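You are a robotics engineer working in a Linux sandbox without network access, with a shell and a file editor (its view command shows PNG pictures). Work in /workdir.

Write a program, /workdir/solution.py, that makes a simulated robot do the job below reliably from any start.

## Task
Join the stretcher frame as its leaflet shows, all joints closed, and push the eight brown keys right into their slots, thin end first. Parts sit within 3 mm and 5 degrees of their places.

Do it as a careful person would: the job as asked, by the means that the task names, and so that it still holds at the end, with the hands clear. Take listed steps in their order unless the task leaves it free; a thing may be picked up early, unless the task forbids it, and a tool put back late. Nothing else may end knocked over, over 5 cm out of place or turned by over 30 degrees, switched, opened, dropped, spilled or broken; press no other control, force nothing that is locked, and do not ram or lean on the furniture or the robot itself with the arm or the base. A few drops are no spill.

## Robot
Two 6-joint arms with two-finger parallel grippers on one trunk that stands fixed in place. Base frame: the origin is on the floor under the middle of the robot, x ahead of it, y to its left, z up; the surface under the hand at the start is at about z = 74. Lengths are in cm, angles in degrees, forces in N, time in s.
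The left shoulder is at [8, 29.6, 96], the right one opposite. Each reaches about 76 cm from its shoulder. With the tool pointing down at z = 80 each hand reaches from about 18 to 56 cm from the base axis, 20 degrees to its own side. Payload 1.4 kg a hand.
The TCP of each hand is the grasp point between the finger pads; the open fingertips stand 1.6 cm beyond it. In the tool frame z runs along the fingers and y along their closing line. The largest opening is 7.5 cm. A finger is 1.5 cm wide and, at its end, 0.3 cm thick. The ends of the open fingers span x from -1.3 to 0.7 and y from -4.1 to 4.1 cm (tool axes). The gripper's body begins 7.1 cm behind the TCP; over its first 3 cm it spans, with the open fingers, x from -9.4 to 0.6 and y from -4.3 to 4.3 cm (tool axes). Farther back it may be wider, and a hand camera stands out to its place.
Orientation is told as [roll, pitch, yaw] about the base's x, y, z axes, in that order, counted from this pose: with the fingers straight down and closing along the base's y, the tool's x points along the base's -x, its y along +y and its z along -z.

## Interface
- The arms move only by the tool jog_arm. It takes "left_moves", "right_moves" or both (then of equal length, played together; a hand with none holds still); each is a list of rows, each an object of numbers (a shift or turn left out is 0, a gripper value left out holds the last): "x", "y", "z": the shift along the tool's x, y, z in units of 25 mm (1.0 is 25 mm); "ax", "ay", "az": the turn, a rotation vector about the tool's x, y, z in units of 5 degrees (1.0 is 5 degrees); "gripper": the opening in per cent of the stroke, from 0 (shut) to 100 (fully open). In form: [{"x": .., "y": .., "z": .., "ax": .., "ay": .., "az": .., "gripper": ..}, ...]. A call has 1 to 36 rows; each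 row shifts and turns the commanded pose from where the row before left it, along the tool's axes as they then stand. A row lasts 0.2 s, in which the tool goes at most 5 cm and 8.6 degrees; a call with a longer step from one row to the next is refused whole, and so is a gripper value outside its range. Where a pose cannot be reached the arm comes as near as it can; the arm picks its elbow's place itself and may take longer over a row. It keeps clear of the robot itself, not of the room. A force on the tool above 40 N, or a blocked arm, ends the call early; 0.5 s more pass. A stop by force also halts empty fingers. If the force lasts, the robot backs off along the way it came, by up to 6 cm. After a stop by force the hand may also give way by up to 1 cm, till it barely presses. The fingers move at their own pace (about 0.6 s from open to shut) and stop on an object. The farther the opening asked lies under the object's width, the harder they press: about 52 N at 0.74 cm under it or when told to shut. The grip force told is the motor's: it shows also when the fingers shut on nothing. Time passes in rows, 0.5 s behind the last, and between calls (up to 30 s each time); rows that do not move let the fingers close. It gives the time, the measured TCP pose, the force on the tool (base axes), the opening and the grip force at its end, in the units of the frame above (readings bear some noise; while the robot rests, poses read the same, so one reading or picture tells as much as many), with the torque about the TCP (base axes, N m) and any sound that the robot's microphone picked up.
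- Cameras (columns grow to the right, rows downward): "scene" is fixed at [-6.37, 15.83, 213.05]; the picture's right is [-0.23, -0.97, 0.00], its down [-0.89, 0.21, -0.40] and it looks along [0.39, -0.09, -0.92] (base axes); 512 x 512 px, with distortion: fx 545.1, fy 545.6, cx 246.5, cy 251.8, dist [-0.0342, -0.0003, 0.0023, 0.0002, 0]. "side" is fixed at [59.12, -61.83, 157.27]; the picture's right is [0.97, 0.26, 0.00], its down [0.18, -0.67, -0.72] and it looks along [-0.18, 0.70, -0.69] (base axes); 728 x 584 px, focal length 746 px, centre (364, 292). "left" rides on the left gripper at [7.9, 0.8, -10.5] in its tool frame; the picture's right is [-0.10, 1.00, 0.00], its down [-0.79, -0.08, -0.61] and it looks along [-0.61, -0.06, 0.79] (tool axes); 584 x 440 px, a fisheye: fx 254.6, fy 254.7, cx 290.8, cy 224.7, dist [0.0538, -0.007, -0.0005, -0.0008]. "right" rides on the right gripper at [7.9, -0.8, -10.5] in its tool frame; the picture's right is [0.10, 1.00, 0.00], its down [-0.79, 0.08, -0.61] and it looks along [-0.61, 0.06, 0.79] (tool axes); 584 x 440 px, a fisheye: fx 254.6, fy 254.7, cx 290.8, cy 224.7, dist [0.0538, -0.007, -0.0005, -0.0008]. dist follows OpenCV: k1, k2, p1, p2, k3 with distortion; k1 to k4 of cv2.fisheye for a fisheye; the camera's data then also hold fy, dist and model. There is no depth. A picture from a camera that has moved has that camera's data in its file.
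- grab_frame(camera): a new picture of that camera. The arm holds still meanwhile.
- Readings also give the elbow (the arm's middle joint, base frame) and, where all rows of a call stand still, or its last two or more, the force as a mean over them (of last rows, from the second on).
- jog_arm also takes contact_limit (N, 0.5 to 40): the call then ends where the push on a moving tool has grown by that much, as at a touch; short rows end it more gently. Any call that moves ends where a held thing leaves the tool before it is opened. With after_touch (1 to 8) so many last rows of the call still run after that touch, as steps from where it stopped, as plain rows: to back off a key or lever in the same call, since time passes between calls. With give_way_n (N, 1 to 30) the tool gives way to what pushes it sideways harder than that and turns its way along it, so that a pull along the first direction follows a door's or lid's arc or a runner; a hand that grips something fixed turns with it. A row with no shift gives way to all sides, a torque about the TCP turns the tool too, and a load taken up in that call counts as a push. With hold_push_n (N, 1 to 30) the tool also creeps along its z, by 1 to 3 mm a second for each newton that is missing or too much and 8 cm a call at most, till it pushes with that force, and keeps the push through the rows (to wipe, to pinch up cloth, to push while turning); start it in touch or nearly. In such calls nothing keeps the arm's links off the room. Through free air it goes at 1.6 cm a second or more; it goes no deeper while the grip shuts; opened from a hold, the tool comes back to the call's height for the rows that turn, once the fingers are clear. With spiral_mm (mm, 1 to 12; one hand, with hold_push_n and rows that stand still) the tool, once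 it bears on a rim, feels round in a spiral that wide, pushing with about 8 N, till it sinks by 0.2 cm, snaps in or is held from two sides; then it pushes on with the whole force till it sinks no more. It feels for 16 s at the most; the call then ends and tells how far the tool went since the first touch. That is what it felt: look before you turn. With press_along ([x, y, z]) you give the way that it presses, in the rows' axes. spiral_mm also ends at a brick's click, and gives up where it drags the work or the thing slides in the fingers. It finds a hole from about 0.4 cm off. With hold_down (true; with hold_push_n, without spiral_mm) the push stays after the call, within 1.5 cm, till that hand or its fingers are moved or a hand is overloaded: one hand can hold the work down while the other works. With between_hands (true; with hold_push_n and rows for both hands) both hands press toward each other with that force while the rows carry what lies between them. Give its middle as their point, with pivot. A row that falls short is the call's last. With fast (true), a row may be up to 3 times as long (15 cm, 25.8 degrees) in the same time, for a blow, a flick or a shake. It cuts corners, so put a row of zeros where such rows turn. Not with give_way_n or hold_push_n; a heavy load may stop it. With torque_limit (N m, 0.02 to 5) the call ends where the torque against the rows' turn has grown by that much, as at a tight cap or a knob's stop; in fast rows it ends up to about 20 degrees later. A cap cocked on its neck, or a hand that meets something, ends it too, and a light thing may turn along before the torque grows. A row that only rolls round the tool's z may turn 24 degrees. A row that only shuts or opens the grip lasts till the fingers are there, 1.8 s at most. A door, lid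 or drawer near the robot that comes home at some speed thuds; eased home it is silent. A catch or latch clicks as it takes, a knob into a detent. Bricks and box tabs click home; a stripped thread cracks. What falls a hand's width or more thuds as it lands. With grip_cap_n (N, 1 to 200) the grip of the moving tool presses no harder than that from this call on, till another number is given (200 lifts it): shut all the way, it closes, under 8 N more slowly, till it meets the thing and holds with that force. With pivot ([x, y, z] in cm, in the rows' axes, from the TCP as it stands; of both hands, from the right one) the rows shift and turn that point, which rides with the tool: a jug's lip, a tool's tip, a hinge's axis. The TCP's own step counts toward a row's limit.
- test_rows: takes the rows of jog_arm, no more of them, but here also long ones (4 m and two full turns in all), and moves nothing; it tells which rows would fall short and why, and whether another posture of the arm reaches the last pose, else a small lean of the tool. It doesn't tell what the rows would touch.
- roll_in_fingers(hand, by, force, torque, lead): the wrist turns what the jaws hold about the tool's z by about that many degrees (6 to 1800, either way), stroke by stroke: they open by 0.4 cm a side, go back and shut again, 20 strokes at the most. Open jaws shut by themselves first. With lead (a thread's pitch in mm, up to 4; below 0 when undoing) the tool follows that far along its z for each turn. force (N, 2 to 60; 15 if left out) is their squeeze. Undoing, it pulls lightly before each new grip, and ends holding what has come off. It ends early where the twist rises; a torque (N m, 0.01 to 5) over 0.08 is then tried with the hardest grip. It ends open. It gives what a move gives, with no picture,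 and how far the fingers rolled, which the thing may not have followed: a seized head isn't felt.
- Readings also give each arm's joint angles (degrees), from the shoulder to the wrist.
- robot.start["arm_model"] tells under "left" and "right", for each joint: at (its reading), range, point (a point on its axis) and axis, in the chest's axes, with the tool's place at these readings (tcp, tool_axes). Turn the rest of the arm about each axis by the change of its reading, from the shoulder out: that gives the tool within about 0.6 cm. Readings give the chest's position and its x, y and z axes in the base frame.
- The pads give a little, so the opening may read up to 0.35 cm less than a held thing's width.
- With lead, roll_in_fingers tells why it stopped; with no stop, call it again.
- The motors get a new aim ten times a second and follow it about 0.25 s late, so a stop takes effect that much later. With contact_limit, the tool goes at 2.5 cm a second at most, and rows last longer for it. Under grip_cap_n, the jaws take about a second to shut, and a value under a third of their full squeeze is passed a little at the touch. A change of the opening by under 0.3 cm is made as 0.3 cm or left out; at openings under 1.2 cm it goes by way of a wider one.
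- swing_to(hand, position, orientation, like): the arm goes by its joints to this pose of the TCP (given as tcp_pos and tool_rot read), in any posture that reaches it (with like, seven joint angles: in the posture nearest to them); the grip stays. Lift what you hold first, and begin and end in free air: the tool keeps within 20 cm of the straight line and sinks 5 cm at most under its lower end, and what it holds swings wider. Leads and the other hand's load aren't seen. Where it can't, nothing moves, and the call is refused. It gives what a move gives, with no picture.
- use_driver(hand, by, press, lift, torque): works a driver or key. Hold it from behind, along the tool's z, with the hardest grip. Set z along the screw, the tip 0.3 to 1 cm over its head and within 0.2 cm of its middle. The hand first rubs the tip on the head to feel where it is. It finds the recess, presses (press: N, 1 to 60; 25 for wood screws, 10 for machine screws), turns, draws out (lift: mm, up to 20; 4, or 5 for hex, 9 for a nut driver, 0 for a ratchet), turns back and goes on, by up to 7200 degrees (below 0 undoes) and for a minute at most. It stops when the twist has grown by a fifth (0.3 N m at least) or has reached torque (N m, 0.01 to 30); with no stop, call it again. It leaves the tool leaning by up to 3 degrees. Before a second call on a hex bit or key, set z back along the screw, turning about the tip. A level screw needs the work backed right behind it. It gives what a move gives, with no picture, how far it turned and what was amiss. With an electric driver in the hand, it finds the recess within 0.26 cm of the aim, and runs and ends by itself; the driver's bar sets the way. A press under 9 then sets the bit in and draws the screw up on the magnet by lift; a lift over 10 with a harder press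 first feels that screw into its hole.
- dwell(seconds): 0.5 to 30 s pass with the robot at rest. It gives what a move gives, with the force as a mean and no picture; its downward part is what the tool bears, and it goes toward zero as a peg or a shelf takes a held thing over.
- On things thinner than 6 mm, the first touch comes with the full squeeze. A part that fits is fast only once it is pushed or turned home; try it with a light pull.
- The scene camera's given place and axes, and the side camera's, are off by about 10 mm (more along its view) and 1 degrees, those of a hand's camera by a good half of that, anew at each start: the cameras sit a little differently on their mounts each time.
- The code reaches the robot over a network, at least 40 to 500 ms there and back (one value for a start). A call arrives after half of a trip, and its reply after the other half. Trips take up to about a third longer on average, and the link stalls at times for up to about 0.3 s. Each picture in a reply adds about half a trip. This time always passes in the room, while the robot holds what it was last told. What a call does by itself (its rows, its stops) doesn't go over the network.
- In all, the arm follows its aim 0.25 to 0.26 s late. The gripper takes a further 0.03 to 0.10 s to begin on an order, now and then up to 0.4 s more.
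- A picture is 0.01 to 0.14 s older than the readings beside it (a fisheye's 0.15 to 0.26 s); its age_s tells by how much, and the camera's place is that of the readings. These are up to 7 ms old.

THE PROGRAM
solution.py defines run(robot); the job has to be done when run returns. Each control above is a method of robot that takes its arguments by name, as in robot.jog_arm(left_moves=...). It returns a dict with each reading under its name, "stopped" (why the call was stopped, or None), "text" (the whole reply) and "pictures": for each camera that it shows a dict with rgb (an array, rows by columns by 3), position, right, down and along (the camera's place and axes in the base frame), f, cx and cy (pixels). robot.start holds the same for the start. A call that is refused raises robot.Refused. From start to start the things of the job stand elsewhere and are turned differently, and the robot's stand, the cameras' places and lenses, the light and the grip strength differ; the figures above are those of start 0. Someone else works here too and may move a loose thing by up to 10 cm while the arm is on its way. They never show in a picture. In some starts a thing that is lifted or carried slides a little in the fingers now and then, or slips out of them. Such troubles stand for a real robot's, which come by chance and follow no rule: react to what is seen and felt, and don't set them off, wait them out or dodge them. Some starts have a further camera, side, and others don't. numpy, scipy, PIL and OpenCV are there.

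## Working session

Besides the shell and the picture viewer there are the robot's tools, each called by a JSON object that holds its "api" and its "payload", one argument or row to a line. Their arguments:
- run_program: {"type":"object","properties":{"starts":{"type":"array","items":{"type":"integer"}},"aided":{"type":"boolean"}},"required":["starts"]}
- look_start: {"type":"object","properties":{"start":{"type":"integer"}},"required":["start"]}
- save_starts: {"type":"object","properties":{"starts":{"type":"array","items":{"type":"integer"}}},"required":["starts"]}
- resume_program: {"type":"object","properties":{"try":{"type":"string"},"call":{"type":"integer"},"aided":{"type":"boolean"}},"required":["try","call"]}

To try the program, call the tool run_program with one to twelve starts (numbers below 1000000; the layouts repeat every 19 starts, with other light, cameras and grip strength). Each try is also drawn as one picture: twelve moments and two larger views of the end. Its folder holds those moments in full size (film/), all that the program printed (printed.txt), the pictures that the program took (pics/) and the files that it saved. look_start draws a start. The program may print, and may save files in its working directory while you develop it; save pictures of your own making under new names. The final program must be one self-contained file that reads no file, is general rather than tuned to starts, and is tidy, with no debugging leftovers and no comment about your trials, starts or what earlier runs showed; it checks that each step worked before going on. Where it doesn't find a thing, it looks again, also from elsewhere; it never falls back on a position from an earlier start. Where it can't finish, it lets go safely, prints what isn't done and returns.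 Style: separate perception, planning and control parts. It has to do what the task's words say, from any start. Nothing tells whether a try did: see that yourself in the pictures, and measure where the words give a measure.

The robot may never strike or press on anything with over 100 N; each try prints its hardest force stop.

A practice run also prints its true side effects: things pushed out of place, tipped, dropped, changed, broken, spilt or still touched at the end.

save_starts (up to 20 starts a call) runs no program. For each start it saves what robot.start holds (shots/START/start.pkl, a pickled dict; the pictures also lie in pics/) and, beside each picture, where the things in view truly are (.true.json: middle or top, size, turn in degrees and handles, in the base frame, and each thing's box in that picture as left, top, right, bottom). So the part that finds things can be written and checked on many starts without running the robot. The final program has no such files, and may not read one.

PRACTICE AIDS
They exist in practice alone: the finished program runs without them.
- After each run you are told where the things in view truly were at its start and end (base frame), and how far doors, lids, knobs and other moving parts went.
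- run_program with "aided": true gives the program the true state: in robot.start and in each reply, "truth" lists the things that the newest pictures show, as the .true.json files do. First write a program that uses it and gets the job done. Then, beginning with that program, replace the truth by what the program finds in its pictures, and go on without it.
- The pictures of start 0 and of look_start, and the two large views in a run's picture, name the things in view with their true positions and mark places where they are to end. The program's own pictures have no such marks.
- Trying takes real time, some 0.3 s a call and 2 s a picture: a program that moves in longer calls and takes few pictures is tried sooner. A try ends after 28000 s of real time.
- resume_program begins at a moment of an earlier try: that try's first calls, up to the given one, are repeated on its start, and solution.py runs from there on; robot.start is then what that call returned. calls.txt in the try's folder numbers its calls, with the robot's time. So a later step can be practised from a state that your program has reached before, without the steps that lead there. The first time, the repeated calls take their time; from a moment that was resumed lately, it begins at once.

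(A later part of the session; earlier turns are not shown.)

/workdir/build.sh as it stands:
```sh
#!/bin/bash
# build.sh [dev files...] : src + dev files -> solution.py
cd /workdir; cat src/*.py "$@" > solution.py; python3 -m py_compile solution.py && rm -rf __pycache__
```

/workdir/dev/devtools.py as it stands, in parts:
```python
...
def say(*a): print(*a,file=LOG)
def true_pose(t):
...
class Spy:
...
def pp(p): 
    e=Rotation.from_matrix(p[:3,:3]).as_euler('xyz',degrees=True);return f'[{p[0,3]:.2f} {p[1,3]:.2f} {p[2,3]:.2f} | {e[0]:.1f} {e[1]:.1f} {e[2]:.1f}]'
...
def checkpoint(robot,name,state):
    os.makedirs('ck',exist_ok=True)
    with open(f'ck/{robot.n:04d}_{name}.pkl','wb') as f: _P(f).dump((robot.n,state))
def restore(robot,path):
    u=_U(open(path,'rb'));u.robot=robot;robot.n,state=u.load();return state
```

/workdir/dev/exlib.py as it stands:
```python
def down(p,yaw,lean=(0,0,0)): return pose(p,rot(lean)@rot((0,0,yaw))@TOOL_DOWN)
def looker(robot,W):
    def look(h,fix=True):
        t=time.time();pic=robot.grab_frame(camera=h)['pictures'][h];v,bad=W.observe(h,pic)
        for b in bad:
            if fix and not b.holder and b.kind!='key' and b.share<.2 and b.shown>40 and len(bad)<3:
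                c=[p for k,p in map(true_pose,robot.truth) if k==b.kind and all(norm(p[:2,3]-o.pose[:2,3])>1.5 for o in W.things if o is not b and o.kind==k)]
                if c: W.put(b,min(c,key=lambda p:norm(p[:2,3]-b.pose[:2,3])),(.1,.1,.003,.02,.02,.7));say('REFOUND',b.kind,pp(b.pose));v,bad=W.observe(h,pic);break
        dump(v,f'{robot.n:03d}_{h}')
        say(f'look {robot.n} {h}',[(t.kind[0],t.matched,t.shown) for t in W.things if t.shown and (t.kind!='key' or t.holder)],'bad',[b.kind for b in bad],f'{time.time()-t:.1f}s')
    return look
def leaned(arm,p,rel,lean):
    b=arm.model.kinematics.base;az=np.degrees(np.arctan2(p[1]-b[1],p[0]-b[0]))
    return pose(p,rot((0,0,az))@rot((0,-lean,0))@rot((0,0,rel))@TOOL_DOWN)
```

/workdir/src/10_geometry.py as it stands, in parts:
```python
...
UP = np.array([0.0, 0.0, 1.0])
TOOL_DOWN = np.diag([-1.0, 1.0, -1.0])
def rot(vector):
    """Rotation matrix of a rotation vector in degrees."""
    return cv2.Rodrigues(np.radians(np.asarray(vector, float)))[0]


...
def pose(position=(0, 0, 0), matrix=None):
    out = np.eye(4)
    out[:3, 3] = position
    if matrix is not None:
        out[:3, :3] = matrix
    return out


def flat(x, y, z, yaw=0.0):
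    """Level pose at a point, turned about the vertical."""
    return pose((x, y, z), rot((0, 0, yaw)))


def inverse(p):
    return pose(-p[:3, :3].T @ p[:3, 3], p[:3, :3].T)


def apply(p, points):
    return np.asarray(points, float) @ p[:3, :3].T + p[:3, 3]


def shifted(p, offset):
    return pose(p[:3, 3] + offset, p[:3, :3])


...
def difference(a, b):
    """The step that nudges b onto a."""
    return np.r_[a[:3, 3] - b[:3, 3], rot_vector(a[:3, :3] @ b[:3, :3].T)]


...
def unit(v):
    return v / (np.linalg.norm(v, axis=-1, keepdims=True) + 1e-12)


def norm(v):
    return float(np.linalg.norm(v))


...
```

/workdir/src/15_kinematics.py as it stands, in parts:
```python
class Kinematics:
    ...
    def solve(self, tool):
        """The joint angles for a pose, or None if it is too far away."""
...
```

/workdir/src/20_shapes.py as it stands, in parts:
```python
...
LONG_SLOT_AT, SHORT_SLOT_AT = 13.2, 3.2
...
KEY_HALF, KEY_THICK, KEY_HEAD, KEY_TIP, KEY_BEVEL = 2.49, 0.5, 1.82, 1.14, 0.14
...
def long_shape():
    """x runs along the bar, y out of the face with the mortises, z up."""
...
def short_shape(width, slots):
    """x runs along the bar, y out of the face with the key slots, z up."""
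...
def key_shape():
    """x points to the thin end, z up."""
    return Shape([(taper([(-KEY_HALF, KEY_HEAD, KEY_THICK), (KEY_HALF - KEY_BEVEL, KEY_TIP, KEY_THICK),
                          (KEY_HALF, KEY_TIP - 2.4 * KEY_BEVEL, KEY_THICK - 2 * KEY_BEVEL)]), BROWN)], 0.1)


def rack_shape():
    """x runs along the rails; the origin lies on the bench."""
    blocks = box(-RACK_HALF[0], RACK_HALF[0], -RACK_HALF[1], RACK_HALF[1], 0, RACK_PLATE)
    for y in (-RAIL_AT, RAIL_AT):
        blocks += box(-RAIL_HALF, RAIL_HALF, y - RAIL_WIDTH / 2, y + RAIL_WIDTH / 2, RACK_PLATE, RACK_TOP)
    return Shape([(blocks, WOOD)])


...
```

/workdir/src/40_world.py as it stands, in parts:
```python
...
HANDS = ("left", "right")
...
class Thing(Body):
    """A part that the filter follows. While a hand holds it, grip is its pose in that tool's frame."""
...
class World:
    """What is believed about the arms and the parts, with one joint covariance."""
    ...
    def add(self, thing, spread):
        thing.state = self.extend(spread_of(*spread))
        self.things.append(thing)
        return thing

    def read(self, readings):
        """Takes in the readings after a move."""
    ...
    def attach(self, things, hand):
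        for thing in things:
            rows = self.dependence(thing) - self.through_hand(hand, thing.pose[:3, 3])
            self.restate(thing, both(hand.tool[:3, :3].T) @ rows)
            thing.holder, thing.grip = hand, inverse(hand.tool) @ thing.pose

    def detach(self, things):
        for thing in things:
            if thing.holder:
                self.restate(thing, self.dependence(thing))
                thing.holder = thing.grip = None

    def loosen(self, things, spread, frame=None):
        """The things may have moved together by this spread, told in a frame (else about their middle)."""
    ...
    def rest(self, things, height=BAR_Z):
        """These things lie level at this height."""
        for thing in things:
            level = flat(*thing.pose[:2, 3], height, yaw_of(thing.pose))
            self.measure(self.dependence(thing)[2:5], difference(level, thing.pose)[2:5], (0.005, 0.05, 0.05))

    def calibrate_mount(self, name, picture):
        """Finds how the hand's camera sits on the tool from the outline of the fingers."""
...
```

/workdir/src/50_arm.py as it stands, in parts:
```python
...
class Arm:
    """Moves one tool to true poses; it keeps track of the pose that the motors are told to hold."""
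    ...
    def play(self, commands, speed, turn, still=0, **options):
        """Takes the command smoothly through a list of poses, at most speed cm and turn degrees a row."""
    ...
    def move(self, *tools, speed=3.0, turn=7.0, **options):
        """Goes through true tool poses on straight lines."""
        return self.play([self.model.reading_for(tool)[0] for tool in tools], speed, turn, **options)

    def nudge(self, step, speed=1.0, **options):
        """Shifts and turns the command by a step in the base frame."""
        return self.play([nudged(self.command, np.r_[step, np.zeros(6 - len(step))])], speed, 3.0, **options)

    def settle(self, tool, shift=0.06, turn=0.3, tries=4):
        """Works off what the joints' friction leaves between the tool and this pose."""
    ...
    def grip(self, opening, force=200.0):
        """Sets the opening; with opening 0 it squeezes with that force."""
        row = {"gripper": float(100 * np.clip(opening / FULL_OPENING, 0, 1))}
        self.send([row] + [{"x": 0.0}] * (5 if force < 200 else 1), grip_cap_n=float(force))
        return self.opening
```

View /workdir/start0/pics/000_scene.png

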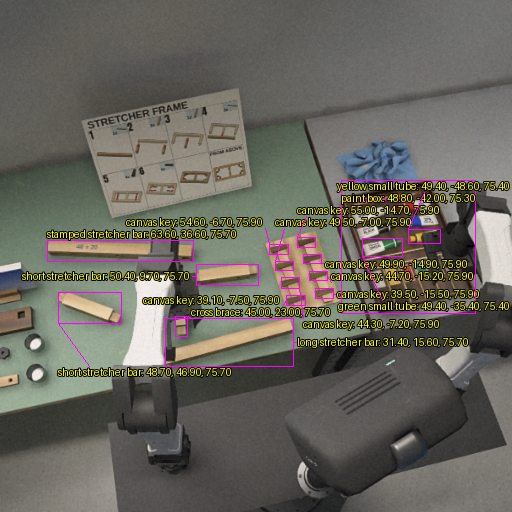

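```bash
cd /workdir && cat > dev/ex11.py <<'EOF'
def run(robot):
    robot=Spy(robot);W,A,long,short,F=restore(robot,'/workdir/runs/010_start14/ck/0142_pressed.pkl');L,R=A['left'],A['right'];look=looker(robot,W)
    key=[t for t in W.things if t.kind=='key'][0]
    def tk(): return min((t['centre'] for t in robot.truth if t['name']=='canvas key'),key=lambda c:norm(c-key.pose[:3,3]))
    def tl(): return [(t['centre'],t['yaw']) for t in robot.truth if t['name']=='long stretcher bar']
    G=pose((-2.1,0,1.6-0.2),rot((0,0,180))@TOOL_DOWN)
    def pick(G):
        R.grip(3.2);R.move(shifted(key.pose@G,(0,0,3)));look('right');T=shifted(key.pose@G,(0,0,.9));R.move(T,speed=1);R.settle(T,.1,.6);look('right');R.nudge(difference(key.pose@G,R.tool)[:3],speed=.3);R.settle(key.pose@G,.08,.6);say('err',difference(R.tool,key.pose@G),pp(key.pose),tk())
        R.grip(0,12);W.attach([key],R.model);W.loosen([key],(.05,.1,.03,1,1,3),R.tool)
        R.move(shifted(R.tool,(0,0,3)),speed=1);look('right');say('held',pp(key.grip),pp(key.pose),tk())
    pick(G)
    P=flat(41,-4,74.33,180)
    R.move(shifted(P@inverse(key.grip),(0,0,4)));R.move(P@inverse(key.grip),speed=1);R.settle(P@inverse(key.grip),.1,1);R.grip(3.2);W.detach([key]);W.loosen([key],(.1,.1,.1,2,2,3));W.rest([key],74.25)
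    G=pose((-2.1,0,1.6-0.17),rot((0,0,180))@TOOL_DOWN)
    pick(G)
    def kgoal(depth,z=0): return long.pose@flat(LONG_SLOT_AT*np.sign(-long.pose[1,0]),1.6+KEY_HALF-depth,z,-90)
    def krel(): return pp(inverse(kgoal(0))@key.pose),pp(key.pose),tk(),tl()
    R.move(kgoal(-1.2,2)@inverse(key.grip));R.move(kgoal(-1.2)@inverse(key.grip),speed=1);look('right');say('krel',krel())
    R.grip(0,3);look('right');say('krel',krel())
    checkpoint(robot,'kaim',(W,A,long,short,F,key))
    def lk():
        W.loosen([long],(.2,.1,0,0,0,1));W.loosen([short],(.2,.1,0,0,0,1));W.loosen([key],(.05,.02,.05,.5,2,.5),R.tool);look('right');say('krel',krel(),pp(key.grip))
    def wiggle(d,length,amp=.17,per=.16):
        c=R.command;n=int(round(abs(length)/per))
        cmds=[shifted(c,d*length*(i+1)/n+UP*amp*(-1)**i) for i in range(n-1)]+[shifted(c,d*length)]
        R.play(cmds,.15,3)
    for off in (0,.15,-.15,.3,-.3):
        say('OFFSET',off)
        d=kgoal(0)[:3,0]
        for i in range(2):
            e=difference(kgoal(-.35,off),key.pose);tip=apply(kgoal(-.35,off),(KEY_HALF,0,0))-apply(key.pose,(KEY_HALF,0,0))
            R.nudge(np.r_[tip,0,0,0.7*e[5]]*.9,speed=.3)
        look('right');say('aim',krel())
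        wiggle(d,1.3);lk();wiggle(d,1.1);lk()
        wiggle(-d,1.5);lk();wiggle(-d,1.5);lk()
EOF
./build.sh dev/devtools.py dev/exlib.py dev/ex11.py; grep -v '^   #' runs/013_start14/log.txt | cut -c1-220 | head -40
```

```text
look 203 right [('l', 22, 23), ('l', 222, 226), ('s', 111, 122), ('s', 82, 83), ('b', 92, 95), ('k', 23, 24), ('r', 191, 218)] bad [] 1.1s
krel ('[0.50 -0.16 0.18 | 0.2 1.6 0.9]', '[31.49 -2.81 75.88 | 0.2 1.7 177.8]', [31.5, -2.9, 76.0]) long [28.62 10.41 75.70 | 0.0 0.0 -93.1]
look 205 right [('l', 22, 23), ('l', 226, 227), ('s', 121, 124), ('s', 82, 83), ('b', 92, 94), ('k', 24, 25), ('r', 190, 216)] bad [] 1.0s
krel ('[0.50 -0.18 0.26 | 0.3 1.4 1.3]', '[31.52 -2.78 75.96 | 0.3 1.4 178.0]', [31.6, -2.8, 75.9]) long [28.66 10.42 75.70 | 0.0 0.0 -93.2]
look 207 right [('l', 21, 22), ('l', 284, 318), ('s', 105, 114), ('s', 81, 82), ('b', 91, 92), ('k', 21, 22), ('r', 184, 211)] bad [] 1.1s
krel ('[0.95 0.03 0.15 | 0.7 0.9 1.4]', '[31.06 -2.96 75.85 | 0.7 0.9 178.2]', [31.1, -3.0, 75.8]) long [28.68 10.43 75.70 | 0.0 0.0 -93.3]
look 209 right [('l', 18, 19), ('l', 286, 330), ('s', 99, 107), ('s', 79, 82), ('b', 89, 90), ('k', 20, 21), ('r', 182, 210)] bad [] 1.1s
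krel ('[1.18 0.00 0.17 | 0.8 0.7 1.6]', '[30.80 -2.92 75.87 | 0.7 0.7 178.3]', [30.9, -3.0, 75.8]) long [28.66 10.43 75.70 | 0.0 0.0 -93.3]
look 211 right [('l', 17, 17), ('l', 283, 327), ('s', 98, 116), ('s', 80, 81), ('b', 86, 88), ('k', 20, 21), ('r', 186, 207)] bad [] 1.0s
krel ('[1.26 -0.03 0.17 | 0.6 0.8 2.3]', '[30.48 -2.89 75.87 | 0.6 0.8 178.6]', [30.6, -3.0, 75.8]) long [28.51 10.43 75.70 | 0.0 0.0 -93.7]
look 213 right [('l', 12, 13), ('l', 292, 327), ('s', 106, 116), ('s', 77, 82), ('b', 81, 84), ('k', 19, 20), ('r', 179, 201)] bad [] 1.0s
krel ('[1.34 -0.06 0.18 | 0.6 0.6 3.2]', '[29.99 -2.86 75.88 | 0.6 0.6 178.7]', [30.1, -2.9, 75.8]) long [28.27 10.45 75.70 | 0.0 0.0 -94.4]
look 215 right [('l', 9, 10), ('l', 299, 328), ('s', 109, 117), ('s', 83, 84), ('b', 80, 82), ('k', 19, 20), ('r', 166, 196)] bad [] 1.0s
krel ('[1.39 -0.10 0.20 | 0.4 0.6 3.9]', '[29.66 -2.80 75.90 | 0.4 0.6 178.9]', [29.7, -2.9, 75.8]) long [28.11 10.48 75.70 | -0.0 0.0 -95.0]
look 217 right [('l', 307, 327), ('s', 115, 120), ('s', 82, 83), ('b', 80, 80), ('k', 19, 20), ('r', 168, 196)] bad [] 1.0s
krel ('[1.41 -0.12 0.19 | 0.4 0.5 4.7]', '[29.29 -2.79 75.89 | 0.4 0.5 178.9]', [29.4, -2.9, 75.8]) long [27.95 10.49 75.70 | -0.0 0.0 -95.8]
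look 219 right [('l', 308, 330), ('s', 114, 123), ('s', 81, 83), ('b', 78, 78), ('k', 18, 19), ('r', 170, 194)] bad [] 0.9s
krel ('[1.45 -0.15 0.19 | 0.4 0.4 5.4]', '[28.92 -2.76 75.89 | 0.4 0.4 178.7]', [29.0, -2.9, 75.8]) long [27.82 10.51 75.70 | -0.0 0.0 -96.7]
look 221 right [('l', 311, 332), ('s', 116, 121), ('s', 79, 81), ('b', 75, 76), ('k', 18, 19), ('r', 157, 186)] bad [] 1.0s
krel ('[1.55 -0.16 0.18 | 0.3 0.4 5.8]', '[28.66 -2.74 75.88 | 0.3 0.4 178.6]', [28.8, -2.8, 75.8]) long [27.75 10.51 75.70 | -0.0 0.0 -97.1]
look 223 right [('l', 313, 340), ('s', 124, 133), ('s', 78, 82), ('b', 73, 73), ('k', 18, 19), ('r', 155, 181)] bad [] 1.0s
krel ('[1.55 -0.20 0.23 | 0.3 0.2 7.2]', '[28.22 -2.73 75.93 | 0.3 0.2 178.8]', [28.3, -2.8, 75.8]) long [27.60 10.51 75.70 | -0.0 0.0 -98.4]
look 226 right [('l', 307, 336), ('s', 95, 125), ('s', 73, 75), ('b', 65, 66), ('r', 150, 183)] bad [] 1.2s
krel ('[1.74 -0.12 0.24 | 0.7 -1.1 6.4]', '[28.03 -2.79 75.94 | 0.7 -1.1 178.0]', [28.3, -2.8, 75.6]) long [27.61 10.49 75.70 | -0.0 0.0 -98.4]
span 6.4419963049186615
look 229 right [('l', 136, 136), ('l', 122, 153), ('s', 190, 194), ('r', 50, 53)] bad ['key'] 1.6s
look 233 right [('l', 91, 91), ('l', 139, 212), ('s', 234, 246)] bad [] 1.0s
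SQUEEZE 3 5.78
SQUEEZE 5 5.76
SQUEEZE 8 5.74
SQUEEZE 12 5.74
SQUEEZE 18 5.72
SQUEEZE 25 5.68
SQUEEZE 35 5.68
SQUEEZE 200 5.64
look 244 right [('l', 125, 126), ('l', 116, 142), ('s', 191, 195), ('r', 40, 40)] bad [] 1.3s
krel ('[2.40 -0.09 0.00 | -0.5 0.0 -0.1]', '[27.76 -2.76 75.70 | -0.5 0.0 172.0]', [27.8, -2.9, 75.7]) long [27.89 10.45 75.70 | -0.0 0.0 -97.9]
look 245 right [('l', 127, 127), ('l', 114, 142), ('s', 192, 195), ('r', 39, 39)] bad [] 0.9s
krel ('[2.40 -0.08 0.00 | -0.4 0.1 0.4]', '[27.76 -2.77 75.70 | -0.4 0.1 172.5]', [27.8, -2.9, 75.7]) long [27.90 10.45 75.70 | -0.0 0.0 -97.9]
```

{"api": "resume_program", "payload": {
  "try": "010_start14",
  "call": 142,
  "aided": true
}}

```text
start 14: the program ran to its end; ended at 352 s after 90 calls; force stops 0; side effects: frame key0 is still touched; picture: runs/015_start14/film.png
truly, at the start (base frame, cm): stamped stretcher bar middle [62.6, 10.1, 75.7], turned -92.0 degrees; long stretcher bar middle [31.0, 9.9, 75.7], turned 92.0 degrees; short stretcher bar middle [47.4, -0.1, 75.7], turned 63.0 degrees; short stretcher bar middle [45.4, 30.0, 75.7], turned 121.0 degrees; cross brace middle [48.4, 19.1, 75.7], turned -100.0 degrees; canvas key middle [39.8, -18.7, 75.9], turned -174.0 degrees; canvas key middle [40.7, -26.7, 75.9], turned -174.0 degrees; canvas key middle [45.0, -18.2, 75.9], turned -174.0 degrees; canvas key middle [45.9, -26.1, 75.9], turned -174.0 degrees; canvas key middle [50.2, -17.6, 75.9], turned -174.0 degrees; canvas key middle [51.1, -25.5, 75.9], turned -174.0 degrees; canvas key middle [55.3, -17.0, 75.9], turned -174.0 degrees; canvas key middle [56.2, -24.9, 75.9], turned -174.0 degrees; key rest middle [48.1, -22.3, 74.8], turned -84.0 degrees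; green small tube middle [49.4, -45.4, 75.4], turned -90.0 degrees; black small tube middle [54.6, -45.4, 75.4], turned -90.0 degrees
truly, at the end (base frame, cm): stamped stretcher bar middle [62.6, 10.1, 75.7], turned -92.0 degrees; long stretcher bar middle [27.1, 10.5, 75.7], turned 81.0 degrees; short stretcher bar middle [37.4, -8.5, 75.7], turned 87.0 degrees; short stretcher bar middle [45.4, 30.0, 75.7], turned 121.0 degrees; cross brace middle [48.4, 19.1, 75.7], turned -100.0 degrees; canvas key middle [31.9, -2.8, 75.1], turned 85.0 degrees; canvas key middle [40.7, -26.7, 75.9], turned -174.0 degrees; canvas key middle [45.0, -18.2, 75.9], turned -174.0 degrees; canvas key middle [45.9, -26.1, 75.9], turned -174.0 degrees; canvas key middle [50.2, -17.6, 75.9], turned -174.0 degrees; canvas key middle [51.1, -25.5, 75.9], turned -174.0 degrees; canvas key middle [55.3, -17.0, 75.9], turned -174.0 degrees; canvas key middle [56.2, -24.9, 75.9], turned -174.0 degrees; key rest middle [48.1, -22.3, 74.8], turned -84.0 degrees; dipper cup middle [34.0, 51.5, 75.7], turned 90.0 degrees; dipper cup middle [42.0, 51.5, 75.7], turned 90.0 degrees
```

```bash
cd /workdir && grep -v '^look' runs/015_start14/log.txt | cut -c1-230 | head -120
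```

```text
   #143 r n=2 t=171.5 p=[35.44, -7.26, 80.82] r=[2.0, -1.9, -2.4] F=[-1.1, -0.2, -0.4] w=3.15 g=0.0 {'grip_cap_n': 200.0} 
   #144 r n=17 t=175.7 p=[39.2, -16.3, 80.17] r=[-2.3, -0.5, 94.2] F=[1.4, 1.0, -0.2] w=3.15 g=0.0  
   #146 r n=5 t=177.8 p=[39.29, -16.42, 78.15] r=[-2.5, -0.6, 94.2] F=[-1.6, -0.2, 1.3] w=3.15 g=0.1  
   #147 r n=1 t=178.8 p=[39.56, -16.17, 78.14] r=[-2.5, -0.4, 94.5] F=[-1.1, -0.8, 0.1] w=3.15 g=0.1  
   #148 r n=1 t=179.7 p=[39.4, -16.07, 78.12] r=[-2.5, -0.2, 94.8] F=[0.9, -0.6, 0.6] w=3.15 g=0.1  
   #150 r n=6 t=182.0 p=[39.25, -16.09, 77.3] r=[-2.3, -0.1, 94.9] F=[-0.5, -0.7, 0.6] w=3.15 g=0.0  
   #151 r n=1 t=182.9 p=[39.26, -16.09, 77.26] r=[-2.3, -0.1, 94.9] F=[-1.1, -0.3, 0.3] w=3.15 g=0.1  
   #152 r n=1 t=183.8 p=[39.31, -16.09, 77.18] r=[-2.2, -0.1, 94.8] F=[-0.9, -1.0, 0.6] w=3.15 g=0.1  
err [-0.04  0.01 -0.05 -0.18  0.15  0.03] [39.81 -18.77 75.87 | -0.0 -0.0 -83.5] [39.8, -18.7, 75.9]
   #153 r n=6 t=186.7 p=[39.48, -16.05, 77.19] r=[-2.5, -0.2, 94.7] F=[-0.5, -0.4, 2.1] w=1.69 g=13.8 {'grip_cap_n': 12.0} 
   #154 r n=7 t=188.8 p=[39.43, -16.28, 80.03] r=[-2.4, -0.2, 94.6] F=[0.8, 0.2, -1.0] w=1.69 g=14.2  
held [2.21 0.12 1.37 | 179.6 -0.2 1.8] [39.73 -18.94 78.66 | -0.4 0.1 -85.4] [39.8, -18.9, 78.7]
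   #156 r n=17 t=193.3 p=[43.19, -3.4, 79.8] r=[1.3, -2.4, -0.1] F=[0.0, 0.0, 1.1] w=1.69 g=13.9  
   #157 r n=8 t=195.6 p=[42.99, -3.16, 75.84] r=[1.1, -2.1, 0.1] F=[-0.1, -0.8, 0.2] w=1.69 g=13.6  
   #158 r n=1 t=196.5 p=[43.0, -3.07, 75.66] r=[1.0, -1.6, 0.1] F=[-3.3, -2.6, 0.0] w=1.69 g=14.5  
   #159 r n=1 t=197.4 p=[43.0, -3.02, 75.67] r=[1.2, -1.9, 0.1] F=[3.4, 0.8, 6.0] w=1.69 g=13.8  
   #160 r n=2 t=198.7 p=[43.0, -3.44, 75.68] r=[0.6, -2.1, 0.2] F=[2.7, -0.6, 4.0] w=3.17 g=0.1 {'grip_cap_n': 200.0} 
   #161 r n=2 t=199.8 p=[42.99, -3.44, 75.68] r=[0.6, -2.1, 0.2] F=[2.7, -0.4, 4.6] w=3.17 g=0.0 {'grip_cap_n': 200.0} 
   #162 r n=3 t=201.1 p=[42.94, -3.7, 78.48] r=[1.5, -2.4, -1.6] F=[3.0, 1.6, -0.3] w=3.19 g=0.0  
REFOUND short [37.30 -8.50 75.70 | 0.0 0.0 -3.0]
   #164 r n=5 t=203.6 p=[43.2, -3.49, 76.71] r=[1.8, -2.3, -2.2] F=[-1.8, -2.0, 0.3] w=3.19 g=0.1  
   #165 r n=1 t=204.5 p=[43.06, -3.4, 76.62] r=[1.7, -2.2, -2.2] F=[0.7, -0.4, 0.6] w=3.19 g=0.0  
   #166 r n=1 t=205.4 p=[42.97, -3.14, 76.59] r=[1.8, -2.3, -2.3] F=[-2.4, -1.1, 0.5] w=3.19 g=0.1  
   #168 r n=7 t=208.0 p=[42.92, -3.13, 75.68] r=[1.7, -2.2, -2.2] F=[2.6, 0.1, 5.7] w=3.19 g=0.1  
   #169 r n=1 t=208.8 p=[42.91, -3.13, 75.67] r=[1.7, -2.2, -2.2] F=[1.9, 0.0, 4.2] w=3.19 g=0.3  
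err [-0.   -0.04  0.06 -0.06 -0.12  0.06] [41.10 -4.12 74.25 | -0.0 -0.0 179.4] [41.1, -4.2, 74.2]
   #170 r n=6 t=211.8 p=[42.86, -3.04, 75.68] r=[1.6, -1.9, -2.6] F=[-1.9, -1.1, 2.5] w=1.69 g=13.5 {'grip_cap_n': 12.0} 
   #171 r n=7 t=213.8 p=[42.91, -3.28, 78.55] r=[1.5, -1.8, -2.8] F=[-0.8, -0.8, -0.6] w=1.69 g=13.9  
held [2.01 -0.03 1.49 | 179.8 -0.3 -0.3] [41.06 -4.14 77.06 | 0.1 -0.1 179.3] [41.1, -4.1, 77.1]
   #173 r n=5 t=216.1 p=[36.02, -2.2, 79.14] r=[1.6, -1.5, -3.5] F=[2.5, 0.7, -0.7] w=1.69 g=13.6  
   #174 r n=5 t=217.7 p=[36.0, -2.06, 77.38] r=[1.9, -1.7, -3.5] F=[-0.1, 0.4, 0.6] w=1.69 g=13.1  
krel ('[-1.27 0.17 0.28 | -0.0 0.2 -0.1]', '[34.32 -3.12 75.97 | -0.0 0.2 178.4]', [34.3, -3.2, 75.9], [([29.3, 10.3, 75.7], 89.0)])
   #176 r n=6 t=220.2 p=[35.97, -2.08, 77.29] r=[1.8, -1.7, -3.6] F=[0.2, 0.0, -0.2] w=1.73 g=6.9 {'grip_cap_n': 3.0} 
krel ('[-1.24 0.19 0.20 | 0.1 0.2 -0.2]', '[34.29 -3.13 75.90 | 0.1 0.2 178.3]', [34.3, -3.2, 75.9], [([29.3, 10.3, 75.7], 89.0)])
OFFSET 0
   #178 r n=6 t=222.6 p=[35.05, -1.96, 76.92] r=[1.6, -1.4, -3.3] F=[2.3, 2.1, -1.3] w=1.73 g=7.5  
   #179 r n=2 t=223.7 p=[35.06, -1.83, 77.04] r=[1.7, -1.5, -3.3] F=[-1.5, 0.0, 0.0] w=1.73 g=7.0  
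aim ('[-0.37 0.01 -0.09 | 0.2 -0.0 0.0]', '[33.42 -2.93 75.60 | 0.2 -0.0 178.6]', [33.4, -3.0, 75.5], [([29.3, 10.3, 75.7], 89.0)])
   #181 r n=22 t=229.4 p=[33.82, -1.83, 77.02] r=[1.7, -1.4, -3.3] F=[1.3, 0.9, -1.0] w=1.73 g=7.4  
krel ('[0.96 0.06 -0.11 | 0.3 -1.8 0.0]', '[32.09 -2.95 75.59 | 0.3 -1.8 178.5]', [32.2, -3.0, 75.6], [([29.3, 10.3, 75.7], 89.0)]) [2.07 -0.04 1.47 | 179.9 1.4 -0.3]
   #183 r n=19 t=234.4 p=[32.9, -1.74, 77.03] r=[1.9, -1.8, -3.3] F=[2.0, 2.0, 0.2] w=1.73 g=7.2  
krel ('[1.81 0.01 -0.14 | 0.4 -1.0 0.1]', '[31.22 -2.87 75.55 | 0.3 -1.0 178.5]', [31.3, -3.0, 75.6], [([29.3, 10.3, 75.7], 89.0)]) [2.05 -0.04 1.48 | -180.0 1.1 -0.3]
   #185 r n=24 t=240.4 p=[34.18, -1.76, 77.14] r=[1.8, -1.7, -3.7] F=[-1.2, -0.6, -1.0] w=1.73 g=7.2  
krel ('[0.70 -0.13 0.00 | 0.6 -0.5 0.3]', '[32.36 -2.76 75.70 | 0.6 -0.5 178.8]', [32.4, -2.8, 75.7], [([29.3, 10.3, 75.7], 89.0)]) [2.04 -0.06 1.51 | -179.8 0.4 -0.7]
   #187 r n=24 t=246.4 p=[35.78, -1.68, 77.18] r=[2.0, -2.0, -3.8] F=[0.5, -0.7, 0.9] w=1.73 g=7.0  
krel ('[-0.96 -0.27 0.12 | 0.2 -2.9 0.7]', '[34.01 -2.64 75.81 | 0.1 -2.9 179.2]', [34.1, -2.7, 75.7], [([29.3, 10.3, 75.7], 89.0)]) [2.01 -0.07 1.43 | -180.0 3.2 -1.2]
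OFFSET 0.15
   #189 r n=4 t=248.4 p=[35.15, -2.12, 76.89] r=[1.7, -1.4, -4.0] F=[1.0, 1.6, -0.6] w=1.73 g=5.9  
   #190 r n=2 t=249.5 p=[35.31, -1.81, 77.1] r=[2.0, -1.7, -3.9] F=[-0.8, -0.9, 0.0] w=1.73 g=6.9  
aim ('[-0.57 -0.01 0.02 | 0.3 -3.6 0.4]', '[33.62 -2.89 75.71 | 0.2 -3.6 178.9]', [33.7, -2.9, 75.6], [([29.3, 10.3, 75.7], 89.0)])
   #192 r n=22 t=255.1 p=[33.89, -1.79, 77.03] r=[1.9, -1.5, -3.9] F=[0.7, 1.1, -1.8] w=1.73 g=7.5  
krel ('[0.81 0.06 -0.05 | 0.5 -3.5 0.3]', '[32.23 -2.93 75.64 | 0.5 -3.5 178.8]', [32.3, -3.0, 75.6], [([29.3, 10.3, 75.7], 89.0)]) [2.00 -0.08 1.44 | -179.9 3.3 -1.2]
   #194 r n=19 t=260.1 p=[32.94, -1.78, 77.01] r=[2.1, -1.8, -3.9] F=[1.4, 0.4, -0.7] w=1.73 g=7.1  
krel ('[1.64 0.08 -0.09 | 0.3 -2.9 0.3]', '[31.35 -2.92 75.60 | 0.3 -2.9 178.7]', [31.5, -3.0, 75.6], [([29.3, 10.3, 75.7], 89.0)]) [1.98 -0.07 1.44 | -179.9 3.0 -1.1]
   #196 r n=24 t=266.1 p=[34.32, -1.73, 77.18] r=[2.1, -1.8, -4.4] F=[-0.8, -1.5, 1.0] w=1.73 g=6.6  
krel ('[0.45 -0.19 0.12 | 0.3 -2.8 0.2]', '[32.58 -2.71 75.81 | 0.3 -2.8 178.7]', [32.7, -2.8, 75.7], [([29.3, 10.3, 75.7], 89.0)]) [1.98 -0.09 1.45 | -179.8 2.9 -1.3]
   #198 r n=24 t=272.2 p=[35.92, -1.75, 77.13] r=[2.1, -2.0, -4.4] F=[-1.6, -1.7, 0.5] w=1.73 g=6.7  
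krel ('[-1.17 -0.24 0.06 | 0.1 -3.5 0.5]', '[34.18 -2.69 75.76 | 0.1 -3.5 179.0]', [34.2, -2.7, 75.6], [([29.3, 10.3, 75.7], 89.0)]) [1.96 -0.09 1.43 | -179.9 3.8 -1.6]
OFFSET -0.15
   #200 r n=6 t=274.6 p=[35.0, -2.06, 76.64] r=[1.7, -1.3, -4.5] F=[1.8, 1.8, -0.4] w=1.73 g=6.3  
   #201 r n=2 t=275.7 p=[35.07, -1.85, 76.73] r=[1.8, -1.5, -4.5] F=[0.4, -0.4, -0.6] w=1.73 g=6.9  
aim ('[-0.44 0.08 -0.34 | 0.5 -4.0 0.2]', '[33.45 -2.97 75.35 | 0.5 -4.0 178.6]', [33.5, -3.1, 75.2], [([29.3, 10.3, 75.7], 89.0)])
   #203 r n=22 t=281.4 p=[33.86, -1.67, 76.71] r=[2.0, -1.6, -4.5] F=[0.9, 1.3, -1.0] w=1.73 g=6.8  
krel ('[0.03 -0.12 -0.39 | 0.4 -3.9 1.3]', '[32.27 -2.82 75.31 | 0.4 -3.9 178.5]', [32.4, -2.9, 75.2], [([28.9, 10.4, 75.7], 87.0)]) [1.96 -0.09 1.43 | -179.9 3.8 -1.6]
   #205 r n=19 t=286.5 p=[32.7, -1.71, 76.6] r=[2.0, -1.5, -4.5] F=[2.4, 1.8, -0.5] w=1.73 g=6.0  
krel ('[0.03 -0.18 -0.48 | 0.4 -3.8 3.1]', '[31.13 -2.84 75.21 | 0.4 -3.9 178.4]', [31.2, -2.9, 75.2], [([28.2, 10.4, 75.7], 85.0)]) [1.95 -0.08 1.42 | -179.9 3.7 -1.4]
   #207 r n=24 t=292.6 p=[34.12, -1.57, 76.81] r=[2.1, -1.7, -5.0] F=[-2.0, -1.0, 1.1] w=1.73 g=6.3  
krel ('[-1.26 -0.60 -0.16 | 0.2 -6.1 3.1]', '[32.45 -2.53 75.54 | 0.2 -6.2 178.3]', [32.5, -2.6, 75.5], [([28.2, 10.4, 75.7], 85.0)]) [1.93 -0.09 1.34 | -179.9 6.2 -1.5]
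   #209 r n=24 t=298.6 p=[35.69, -1.67, 76.72] r=[2.1, -1.8, -4.9] F=[-1.5, -1.2, -0.5] w=1.73 g=6.7  
krel ('[-2.80 -0.64 -0.24 | 0.2 -6.3 3.2]', '[33.99 -2.61 75.45 | 0.2 -6.3 178.5]', [34.0, -2.7, 75.4], [([28.2, 10.4, 75.7], 85.0)]) [1.91 -0.09 1.34 | -179.8 6.4 -1.6]
OFFSET 0.3
   #211 r n=11 t=302.0 p=[33.28, -2.06, 76.81] r=[1.8, -1.3, -6.4] F=[1.4, 1.3, -0.5] w=1.73 g=6.9  
   #212 r n=2 t=303.1 p=[33.0, -1.95, 77.02] r=[1.9, -1.3, -7.5] F=[0.7, 1.0, -0.7] w=1.73 g=6.2  
aim ('[-0.24 -0.09 0.01 | 0.9 -6.8 0.4]', '[31.39 -2.95 75.70 | 0.9 -6.8 175.7]', [31.4, -3.0, 75.6], [([28.2, 10.4, 75.7], 85.0)])
   #214 r n=22 t=308.7 p=[31.72, -1.9, 76.99] r=[1.9, -1.3, -7.6] F=[0.8, 0.7, -0.1] w=1.73 g=6.5  
krel ('[0.99 0.03 -0.01 | 1.0 -6.6 0.3]', '[30.14 -2.96 75.68 | 1.0 -6.6 175.6]', [30.2, -3.1, 75.6], [([28.2, 10.4, 75.7], 85.0)]) [1.91 -0.09 1.35 | -179.5 6.3 -1.7]
   #216 r n=19 t=313.7 p=[30.87, -1.76, 76.97] r=[2.1, -1.8, -7.6] F=[1.1, 0.7, -0.5] w=1.73 g=6.7  
krel ('[1.60 -0.06 -0.08 | 0.7 -5.5 0.5]', '[29.38 -2.82 75.61 | 0.7 -5.6 175.4]', [29.5, -2.9, 75.6], [([28.1, 10.4, 75.7], 85.0)]) [1.89 -0.08 1.37 | -179.7 5.9 -1.5]
   #218 r n=24 t=319.7 p=[32.15, -1.81, 77.11] r=[1.9, -1.7, -7.9] F=[-1.2, -1.2, 0.1] w=1.73 g=6.4  
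krel ('[0.53 -0.21 0.13 | 0.9 -5.8 1.0]', '[30.47 -2.75 75.82 | 0.8 -5.9 176.0]', [30.5, -2.8, 75.7], [([28.1, 10.4, 75.7], 85.0)]) [1.91 -0.11 1.37 | -179.7 6.0 -2.1]
   #220 r n=24 t=325.8 p=[33.7, -1.86, 77.05] r=[2.1, -2.0, -8.0] F=[-0.8, -1.3, 0.1] w=1.73 g=6.6  
krel ('[-1.03 -0.33 0.01 | 0.7 -4.6 1.2]', '[32.02 -2.76 75.70 | 0.7 -4.6 176.2]', [32.1, -2.8, 75.6], [([28.1, 10.4, 75.7], 85.0)]) [1.91 -0.12 1.41 | -179.6 5.0 -2.4]
OFFSET -0.3
   #222 r n=6 t=328.2 p=[33.01, -2.23, 76.5] r=[1.6, -1.4, -8.3] F=[0.9, 1.0, -1.4] w=1.73 g=7.1  
   #223 r n=2 t=329.3 p=[32.91, -2.07, 76.5] r=[1.7, -1.3, -8.6] F=[-0.3, 0.1, -0.3] w=1.73 g=6.8  
aim ('[-0.38 0.11 -0.55 | 1.1 -5.0 0.3]', '[31.34 -3.13 75.14 | 1.0 -5.1 175.3]', [31.4, -3.2, 75.0], [([28.1, 10.4, 75.7], 85.0)])
   #225 r n=22 t=334.9 p=[31.67, -1.84, 76.45] r=[1.8, -1.5, -8.9] F=[0.4, 0.1, -0.4] w=1.73 g=7.3  
krel ('[0.01 -0.14 -0.61 | 1.2 -4.7 1.5]', '[30.14 -2.89 75.08 | 1.1 -4.7 175.0]', [30.2, -3.0, 75.0], [([27.6, 10.5, 75.7], 84.0)]) [1.89 -0.12 1.43 | -179.6 4.7 -2.4]
   #227 r n=19 t=340.0 p=[30.59, -1.73, 76.42] r=[1.8, -1.5, -8.9] F=[1.4, 1.2, -2.4] w=1.73 g=7.1  
krel ('[0.00 -0.32 -0.65 | 1.2 -4.9 3.8]', '[29.08 -2.79 75.04 | 1.1 -4.9 174.9]', [29.1, -2.9, 74.9], [([27.1, 10.5, 75.7], 81.0)]) [1.90 -0.12 1.41 | -179.6 4.9 -2.4]
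   #229 r n=24 t=346.0 p=[32.06, -1.77, 76.56] r=[2.0, -1.8, -9.3] F=[-1.7, -1.2, 0.5] w=1.73 g=6.7  
krel ('[-1.33 -0.65 -0.53 | 0.7 -4.5 3.7]', '[30.44 -2.64 75.16 | 0.7 -4.5 174.8]', [30.5, -2.7, 75.1], [([27.1, 10.5, 75.7], 81.0)]) [1.88 -0.11 1.45 | -179.8 4.8 -2.3]
   #231 r n=24 t=352.0 p=[33.52, -1.89, 76.55] r=[2.0, -1.8, -9.3] F=[-1.9, -0.8, -0.7] w=1.73 g=6.6  
krel ('[-2.76 -0.80 -0.54 | 0.8 -4.4 3.8]', '[31.88 -2.73 75.15 | 0.7 -4.4 174.9]', [31.9, -2.8, 75.1], [([27.1, 10.5, 75.7], 81.0)]) [1.87 -0.11 1.45 | -179.6 4.7 -2.4]
```

```bash
cd /workdir
cat > dev/t11.py <<'EOF'
exec(open('/workdir/dev/lib.py').read());exec(open('/workdir/dev/exlib.py').read())
d=pickle.load(open('/workdir/shots/16/start.pkl','rb'));W=World(d)
class A: pass
a=A();a.model=W.hands['left'];K=a.model.kinematics
print(K.range, K.base)
for rel in (0,45,90):
  for lean in (0,15,30,40,45,50,55,60,70):
    out=[]
    for z in (76,78.5,84):
      ok=[]
      for r in np.arange(10,80,.5):
        T=leaned(a,(6+r,30,z),rel,lean);j=K.solve(T)
        if j is not None and j[2]>=36 and np.minimum(j-K.range[:,0],K.range[:,1]-j).min()>3: ok.append(r)
      out.append((ok[0],ok[-1]) if ok else None)
    print(rel,lean,out)
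t=time.time()
for i in range(500): K.solve(T)
print((time.time()-t)/500)
EOF
python3 dev/t11.py
```

```text
[[-148.  173.]
 [ -88.  118.]
 [   2.  175.]
 [ -88.   88.]
 [   2.  178.]
 [-118.  118.]] [ 5.98 30.   91.92]
0 0 [(np.float64(10.0), np.float64(48.0)), (np.float64(10.0), np.float64(47.5)), (np.float64(10.0), np.float64(46.5))]
0 15 [(np.float64(13.0), np.float64(54.0)), (np.float64(11.0), np.float64(54.0)), (np.float64(10.0), np.float64(53.0))]
0 30 [(np.float64(20.0), np.float64(60.5)), (np.float64(18.5), np.float64(60.5)), (np.float64(10.0), np.float64(59.5))]
0 40 [(np.float64(24.0), np.float64(64.5)), (np.float64(23.5), np.float64(64.5)), (np.float64(17.5), np.float64(63.5))]
0 45 [(np.float64(26.0), np.float64(66.5)), (np.float64(25.5), np.float64(66.0)), (np.float64(21.5), np.float64(65.5))]
0 50 [(np.float64(27.5), np.float64(68.0)), (np.float64(27.5), np.float64(68.0)), (np.float64(25.0), np.float64(67.5))]
0 55 [(np.float64(29.0), np.float64(69.5)), (np.float64(29.0), np.float64(69.5)), (np.float64(27.5), np.float64(69.5))]
0 60 [(np.float64(32.5), np.float64(71.0)), (np.float64(30.5), np.float64(71.0)), (np.float64(30.0), np.float64(71.0))]
0 70 [(np.float64(42.5), np.float64(73.0)), (np.float64(40.0), np.float64(73.0)), (np.float64(33.0), np.float64(73.5))]
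45 0 [(np.float64(10.0), np.float64(49.0)), (np.float64(10.0), np.float64(49.0)), (np.float64(10.0), np.float64(47.5))]
45 15 [(np.float64(14.0), np.float64(55.5)), (np.float64(12.5), np.float64(55.0)), (np.float64(10.0), np.float64(54.0))]
45 30 [(np.float64(20.5), np.float64(61.5)), (np.float64(19.5), np.float64(61.5)), (np.float64(10.0), np.float64(60.5))]
45 40 [(np.float64(24.5), np.float64(65.5)), (np.float64(24.5), np.float64(65.5)), (np.float64(19.5), np.float64(64.5))]
45 45 [(np.float64(26.5), np.float64(67.0)), (np.float64(26.5), np.float64(67.0)), (np.float64(23.0), np.float64(66.5))]
45 50 [(np.float64(28.0), np.float64(68.5)), (np.float64(28.0), np.float64(68.5)), (np.float64(26.0), np.float64(68.5))]
45 55 [(np.float64(29.0), np.float64(70.0)), (np.float64(29.5), np.float64(70.0)), (np.float64(28.5), np.float64(70.0))]
45 60 [(np.float64(34.0), np.float64(71.5)), (np.float64(31.0), np.float64(71.5)), (np.float64(30.5), np.float64(71.5))]
45 70 [(np.float64(12.0), np.float64(73.0)), (np.float64(12.0), np.float64(73.5)), (np.float64(33.0), np.float64(74.0))]
90 0 [(np.float64(10.5), np.float64(52.0)), (np.float64(10.0), np.float64(52.0)), (np.float64(10.0), np.float64(50.5))]
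90 15 [(np.float64(17.0), np.float64(58.5)), (np.float64(15.5), np.float64(58.0)), (np.float64(10.0), np.float64(57.0))]
90 30 [(np.float64(23.0), np.float64(64.0)), (np.float64(22.5), np.float64(64.0)), (np.float64(16.5), np.float64(63.5))]
90 40 [(np.float64(26.5), np.float64(67.5)), (np.float64(26.5), np.float64(67.5)), (np.float64(24.0), np.float64(67.0))]
90 45 [(np.float64(28.0), np.float64(69.0)), (np.float64(28.5), np.float64(69.0)), (np.float64(27.0), np.float64(69.0))]
90 50 [(np.float64(29.0), np.float64(70.5)), (np.float64(29.5), np.float64(70.5)), (np.float64(29.0), np.float64(70.5))]
90 55 [(np.float64(10.0), np.float64(71.5)), (np.float64(30.5), np.float64(72.0)), (np.float64(31.0), np.float64(72.0))]
90 60 [(np.float64(10.0), np.float64(72.5)), (np.float64(10.0), np.float64(72.5)), (np.float64(10.0), np.float64(73.0))]
90 70 [(np.float64(10.0), np.float64(73.5)), (np.float64(10.0), np.float64(74.0)), (np.float64(10.0), np.float64(74.5))]
5.3747177124023435e-05
```

```bash
cd /workdir && cat > dev/ex12.py <<'EOF'
def run(robot):
    robot=Spy(robot);robot.truth=robot.start['truth'];W=World(robot.start);A={h:Arm(robot,W,h) for h in HANDS};L,R=A['left'],A['right'];look=looker(robot,W)
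    SH=dict(long=long_shape(),short=short_shape(3.2,1),brace=short_shape(2.6,0),key=key_shape(),rack=rack_shape())
    for h in HANDS: say(W.calibrate_mount(h,robot.start['pictures'][h]))
    L.move(down((18,52,97),0));R.move(down((18,-52,97),0))
    robot.grab_frame(camera='scene')
    for t in robot.truth:
        k,p=true_pose(t)
        if k: W.add(Thing(k,SH[k],p),(.1,.1,.003,.02,.02,.5))
    far=max((t for t in W.things if t.kind in('long','short','brace')),key=lambda t:t.pose[0,3])
    name={'long':'stamped stretcher bar','short':'short stretcher bar','brace':'cross brace'}[far.kind]
    if far.kind=='long': far=max((t for t in W.things if t.kind=='long'),key=lambda t:t.pose[0,3])
    def tr(): return [(t['centre'],t['yaw'],t['size']) for t in robot.truth if t['name']==name]
    h='left' if far.pose[1,3]>0 else 'right';a=A[h];b=a.model.kinematics.base
    s=np.sign((b-far.pose[:3,3])@far.pose[:3,0])*(12 if far.kind=='long' else 1)
    def spot():
        side=np.sign((far.pose[:3,3]-b)@far.pose[:3,1]);return apply(far.pose,(s,side*.8,1.7))
    p=spot();out=unit((p-b)*(1,1,0))
    for r,z,rel,ln in((30,14,0,0),(20,10,60,15),(14,8,-60,30),(8,6,0,40)): a.move(leaned(a,p-out*r+UP*z,rel,ln));look(h)
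    a.grip(0)
    rel=90 if h=='left' else -90
    def tool(p):
        T=leaned(a,p,rel,50);return shifted(T,-apply(pose((0,0,0),T[:3,:3]),(0.1,0,1.6))+UP*.2)
    a.move(tool(spot()+UP*3));look(h);a.move(tool(spot()+UP*.8),speed=1);a.settle(tool(spot()+UP*.8),.1,1);look(h);say(pp(far.pose),tr(),a.model.joints)
    checkpoint(robot,'rake',(W,A,far,h,s))
    for i in range(5):
        a.nudge(-UP*.3,speed=.3)
    pull=-far.pose[:3,1]*np.sign(out@far.pose[:3,1])
    robot.grab_frame(camera=h);say(tr())
    for i in range(4):
        a.nudge(pull*1.5,speed=.6);robot.grab_frame(camera=h);say(tr())
    a.nudge(UP*3);robot.grab_frame(camera=h);say(tr())
EOF
./build.sh dev/devtools.py dev/exlib.py dev/ex12.py
```

```text
(no output)
```

{"api": "run_program", "payload": {
  "starts": [1,16],
  "aided": true
}}

```text
start 1: the program ran to its end; ended at 45 s after 33 calls; force stops 0; side effects: none; picture: runs/016_start1/film.png
truly, at the start (base frame, cm): stamped stretcher bar middle [67.3, 9.3, 75.7], turned 89.0 degrees; long stretcher bar middle [45.0, 16.0, 75.7], turned 68.0 degrees; short stretcher bar middle [73.8, 50.9, 75.7], turned -7.0 degrees; short stretcher bar middle [49.1, 55.6, 75.7], turned 87.0 degrees; cross brace middle [50.2, 43.2, 75.7], turned 89.0 degrees; canvas key middle [39.6, -10.9, 75.9], turned 180.0 degrees; canvas key middle [39.6, -18.9, 75.9], turned 180.0 degrees; canvas key middle [44.8, -10.9, 75.9], turned 180.0 degrees; canvas key middle [44.8, -18.9, 75.9], turned 180.0 degrees; canvas key middle [50.0, -10.9, 75.9], turned 180.0 degrees; canvas key middle [50.0, -18.9, 75.9], turned 180.0 degrees; canvas key middle [55.2, -10.9, 75.9], turned 180.0 degrees; canvas key middle [55.2, -18.9, 75.9], turned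 180.0 degrees; paint box middle [53.8, -42.0, 75.3], turned -90.0 degrees; yellow small tube middle [54.4, -48.5, 75.4], turned 90.0 degrees; green small tube middle [54.4, -35.4, 75.4], turned -90.0 degrees
truly, at the end (base frame, cm): stamped stretcher bar middle [67.3, 9.3, 75.7], turned 89.0 degrees; long stretcher bar middle [45.0, 16.0, 75.7], turned 68.0 degrees; short stretcher bar middle [73.8, 50.9, 75.7], turned -7.0 degrees; short stretcher bar middle [49.1, 55.6, 75.7], turned 87.0 degrees; cross brace middle [50.2, 43.2, 75.7], turned 89.0 degrees; canvas key middle [39.6, -10.9, 75.9], turned 180.0 degrees; canvas key middle [39.6, -18.9, 75.9], turned 180.0 degrees; canvas key middle [44.8, -10.9, 75.9], turned 180.0 degrees; canvas key middle [44.8, -18.9, 75.9], turned 180.0 degrees; canvas key middle [50.0, -10.9, 75.9], turned 180.0 degrees; canvas key middle [50.0, -18.9, 75.9], turned 180.0 degrees; canvas key middle [55.2, -10.9, 75.9], turned 180.0 degrees; canvas key middle [55.2, -18.9, 75.9], turned 180.0 degrees; sky painting middle [64.0, 69.0, 81.3], turned -90.0 degrees; canvas holder middle [64.0, 69.0, 75.5], turned -90.0 degrees; top clamp middle [54.5, 69.5, 75.1], turned -90.0 degrees

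start 16: the program ran to its end; ended at 55 s after 32 calls; force stops 0; side effects: none; picture: runs/016_start16/film.png
truly, at the start (base frame, cm): stamped stretcher bar middle [70.5, -4.1, 75.7], turned -92.0 degrees; long stretcher bar middle [43.0, -5.2, 75.7], turned -93.0 degrees; short stretcher bar middle [56.1, 21.3, 75.7], turned -161.0 degrees; short stretcher bar middle [54.5, -11.9, 75.7], turned -24.0 degrees; cross brace middle [71.7, 24.3, 75.7], turned -109.0 degrees; canvas key middle [43.4, -30.9, 75.9], turned 178.0 degrees; canvas key middle [43.2, -38.9, 75.9], turned 178.0 degrees; canvas key middle [48.6, -31.0, 75.9], turned 178.0 degrees; canvas key middle [48.4, -39.0, 75.9], turned 178.0 degrees; canvas key middle [53.8, -31.2, 75.9], turned 178.0 degrees; canvas key middle [53.6, -39.2, 75.9], turned 178.0 degrees; canvas key middle [59.0, -31.4, 75.9], turned 178.0 degrees; canvas key middle [58.8, -39.4, 75.9], turned 178.0 degrees; key rest middle [51.1, -35.5, 74.8], turned -92.0 degrees; green small tube middle [54.4, -55.4, 75.4], turned -90.0 degrees; black small tube middle [59.6, -55.4, 75.4], turned -90.0 degrees
truly, at the end (base frame, cm): stamped stretcher bar middle [70.5, -4.1, 75.7], turned -92.0 degrees; long stretcher bar middle [43.0, -5.2, 75.7], turned -93.0 degrees; short stretcher bar middle [56.1, 21.3, 75.7], turned -161.0 degrees; short stretcher bar middle [54.5, -11.9, 75.7], turned -24.0 degrees; cross brace middle [71.8, 24.3, 75.7], turned -109.0 degrees; canvas key middle [43.4, -30.9, 75.9], turned 178.0 degrees; canvas key middle [43.2, -38.9, 75.9], turned 178.0 degrees; canvas key middle [48.6, -31.0, 75.9], turned 178.0 degrees; canvas key middle [48.4, -39.0, 75.9], turned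 178.0 degrees; canvas key middle [53.8, -31.2, 75.9], turned 178.0 degrees; canvas key middle [53.6, -39.2, 75.9], turned 178.0 degrees; canvas key middle [59.0, -31.4, 75.9], turned 178.0 degrees; canvas key middle [58.8, -39.4, 75.9], turned 178.0 degrees; sky painting middle [64.0, 49.0, 81.3], turned -90.0 degrees; canvas holder middle [64.0, 49.0, 75.5], turned -90.0 degrees; dipper cup middle [47.0, 41.5, 75.7], turned 90.0 degrees
```

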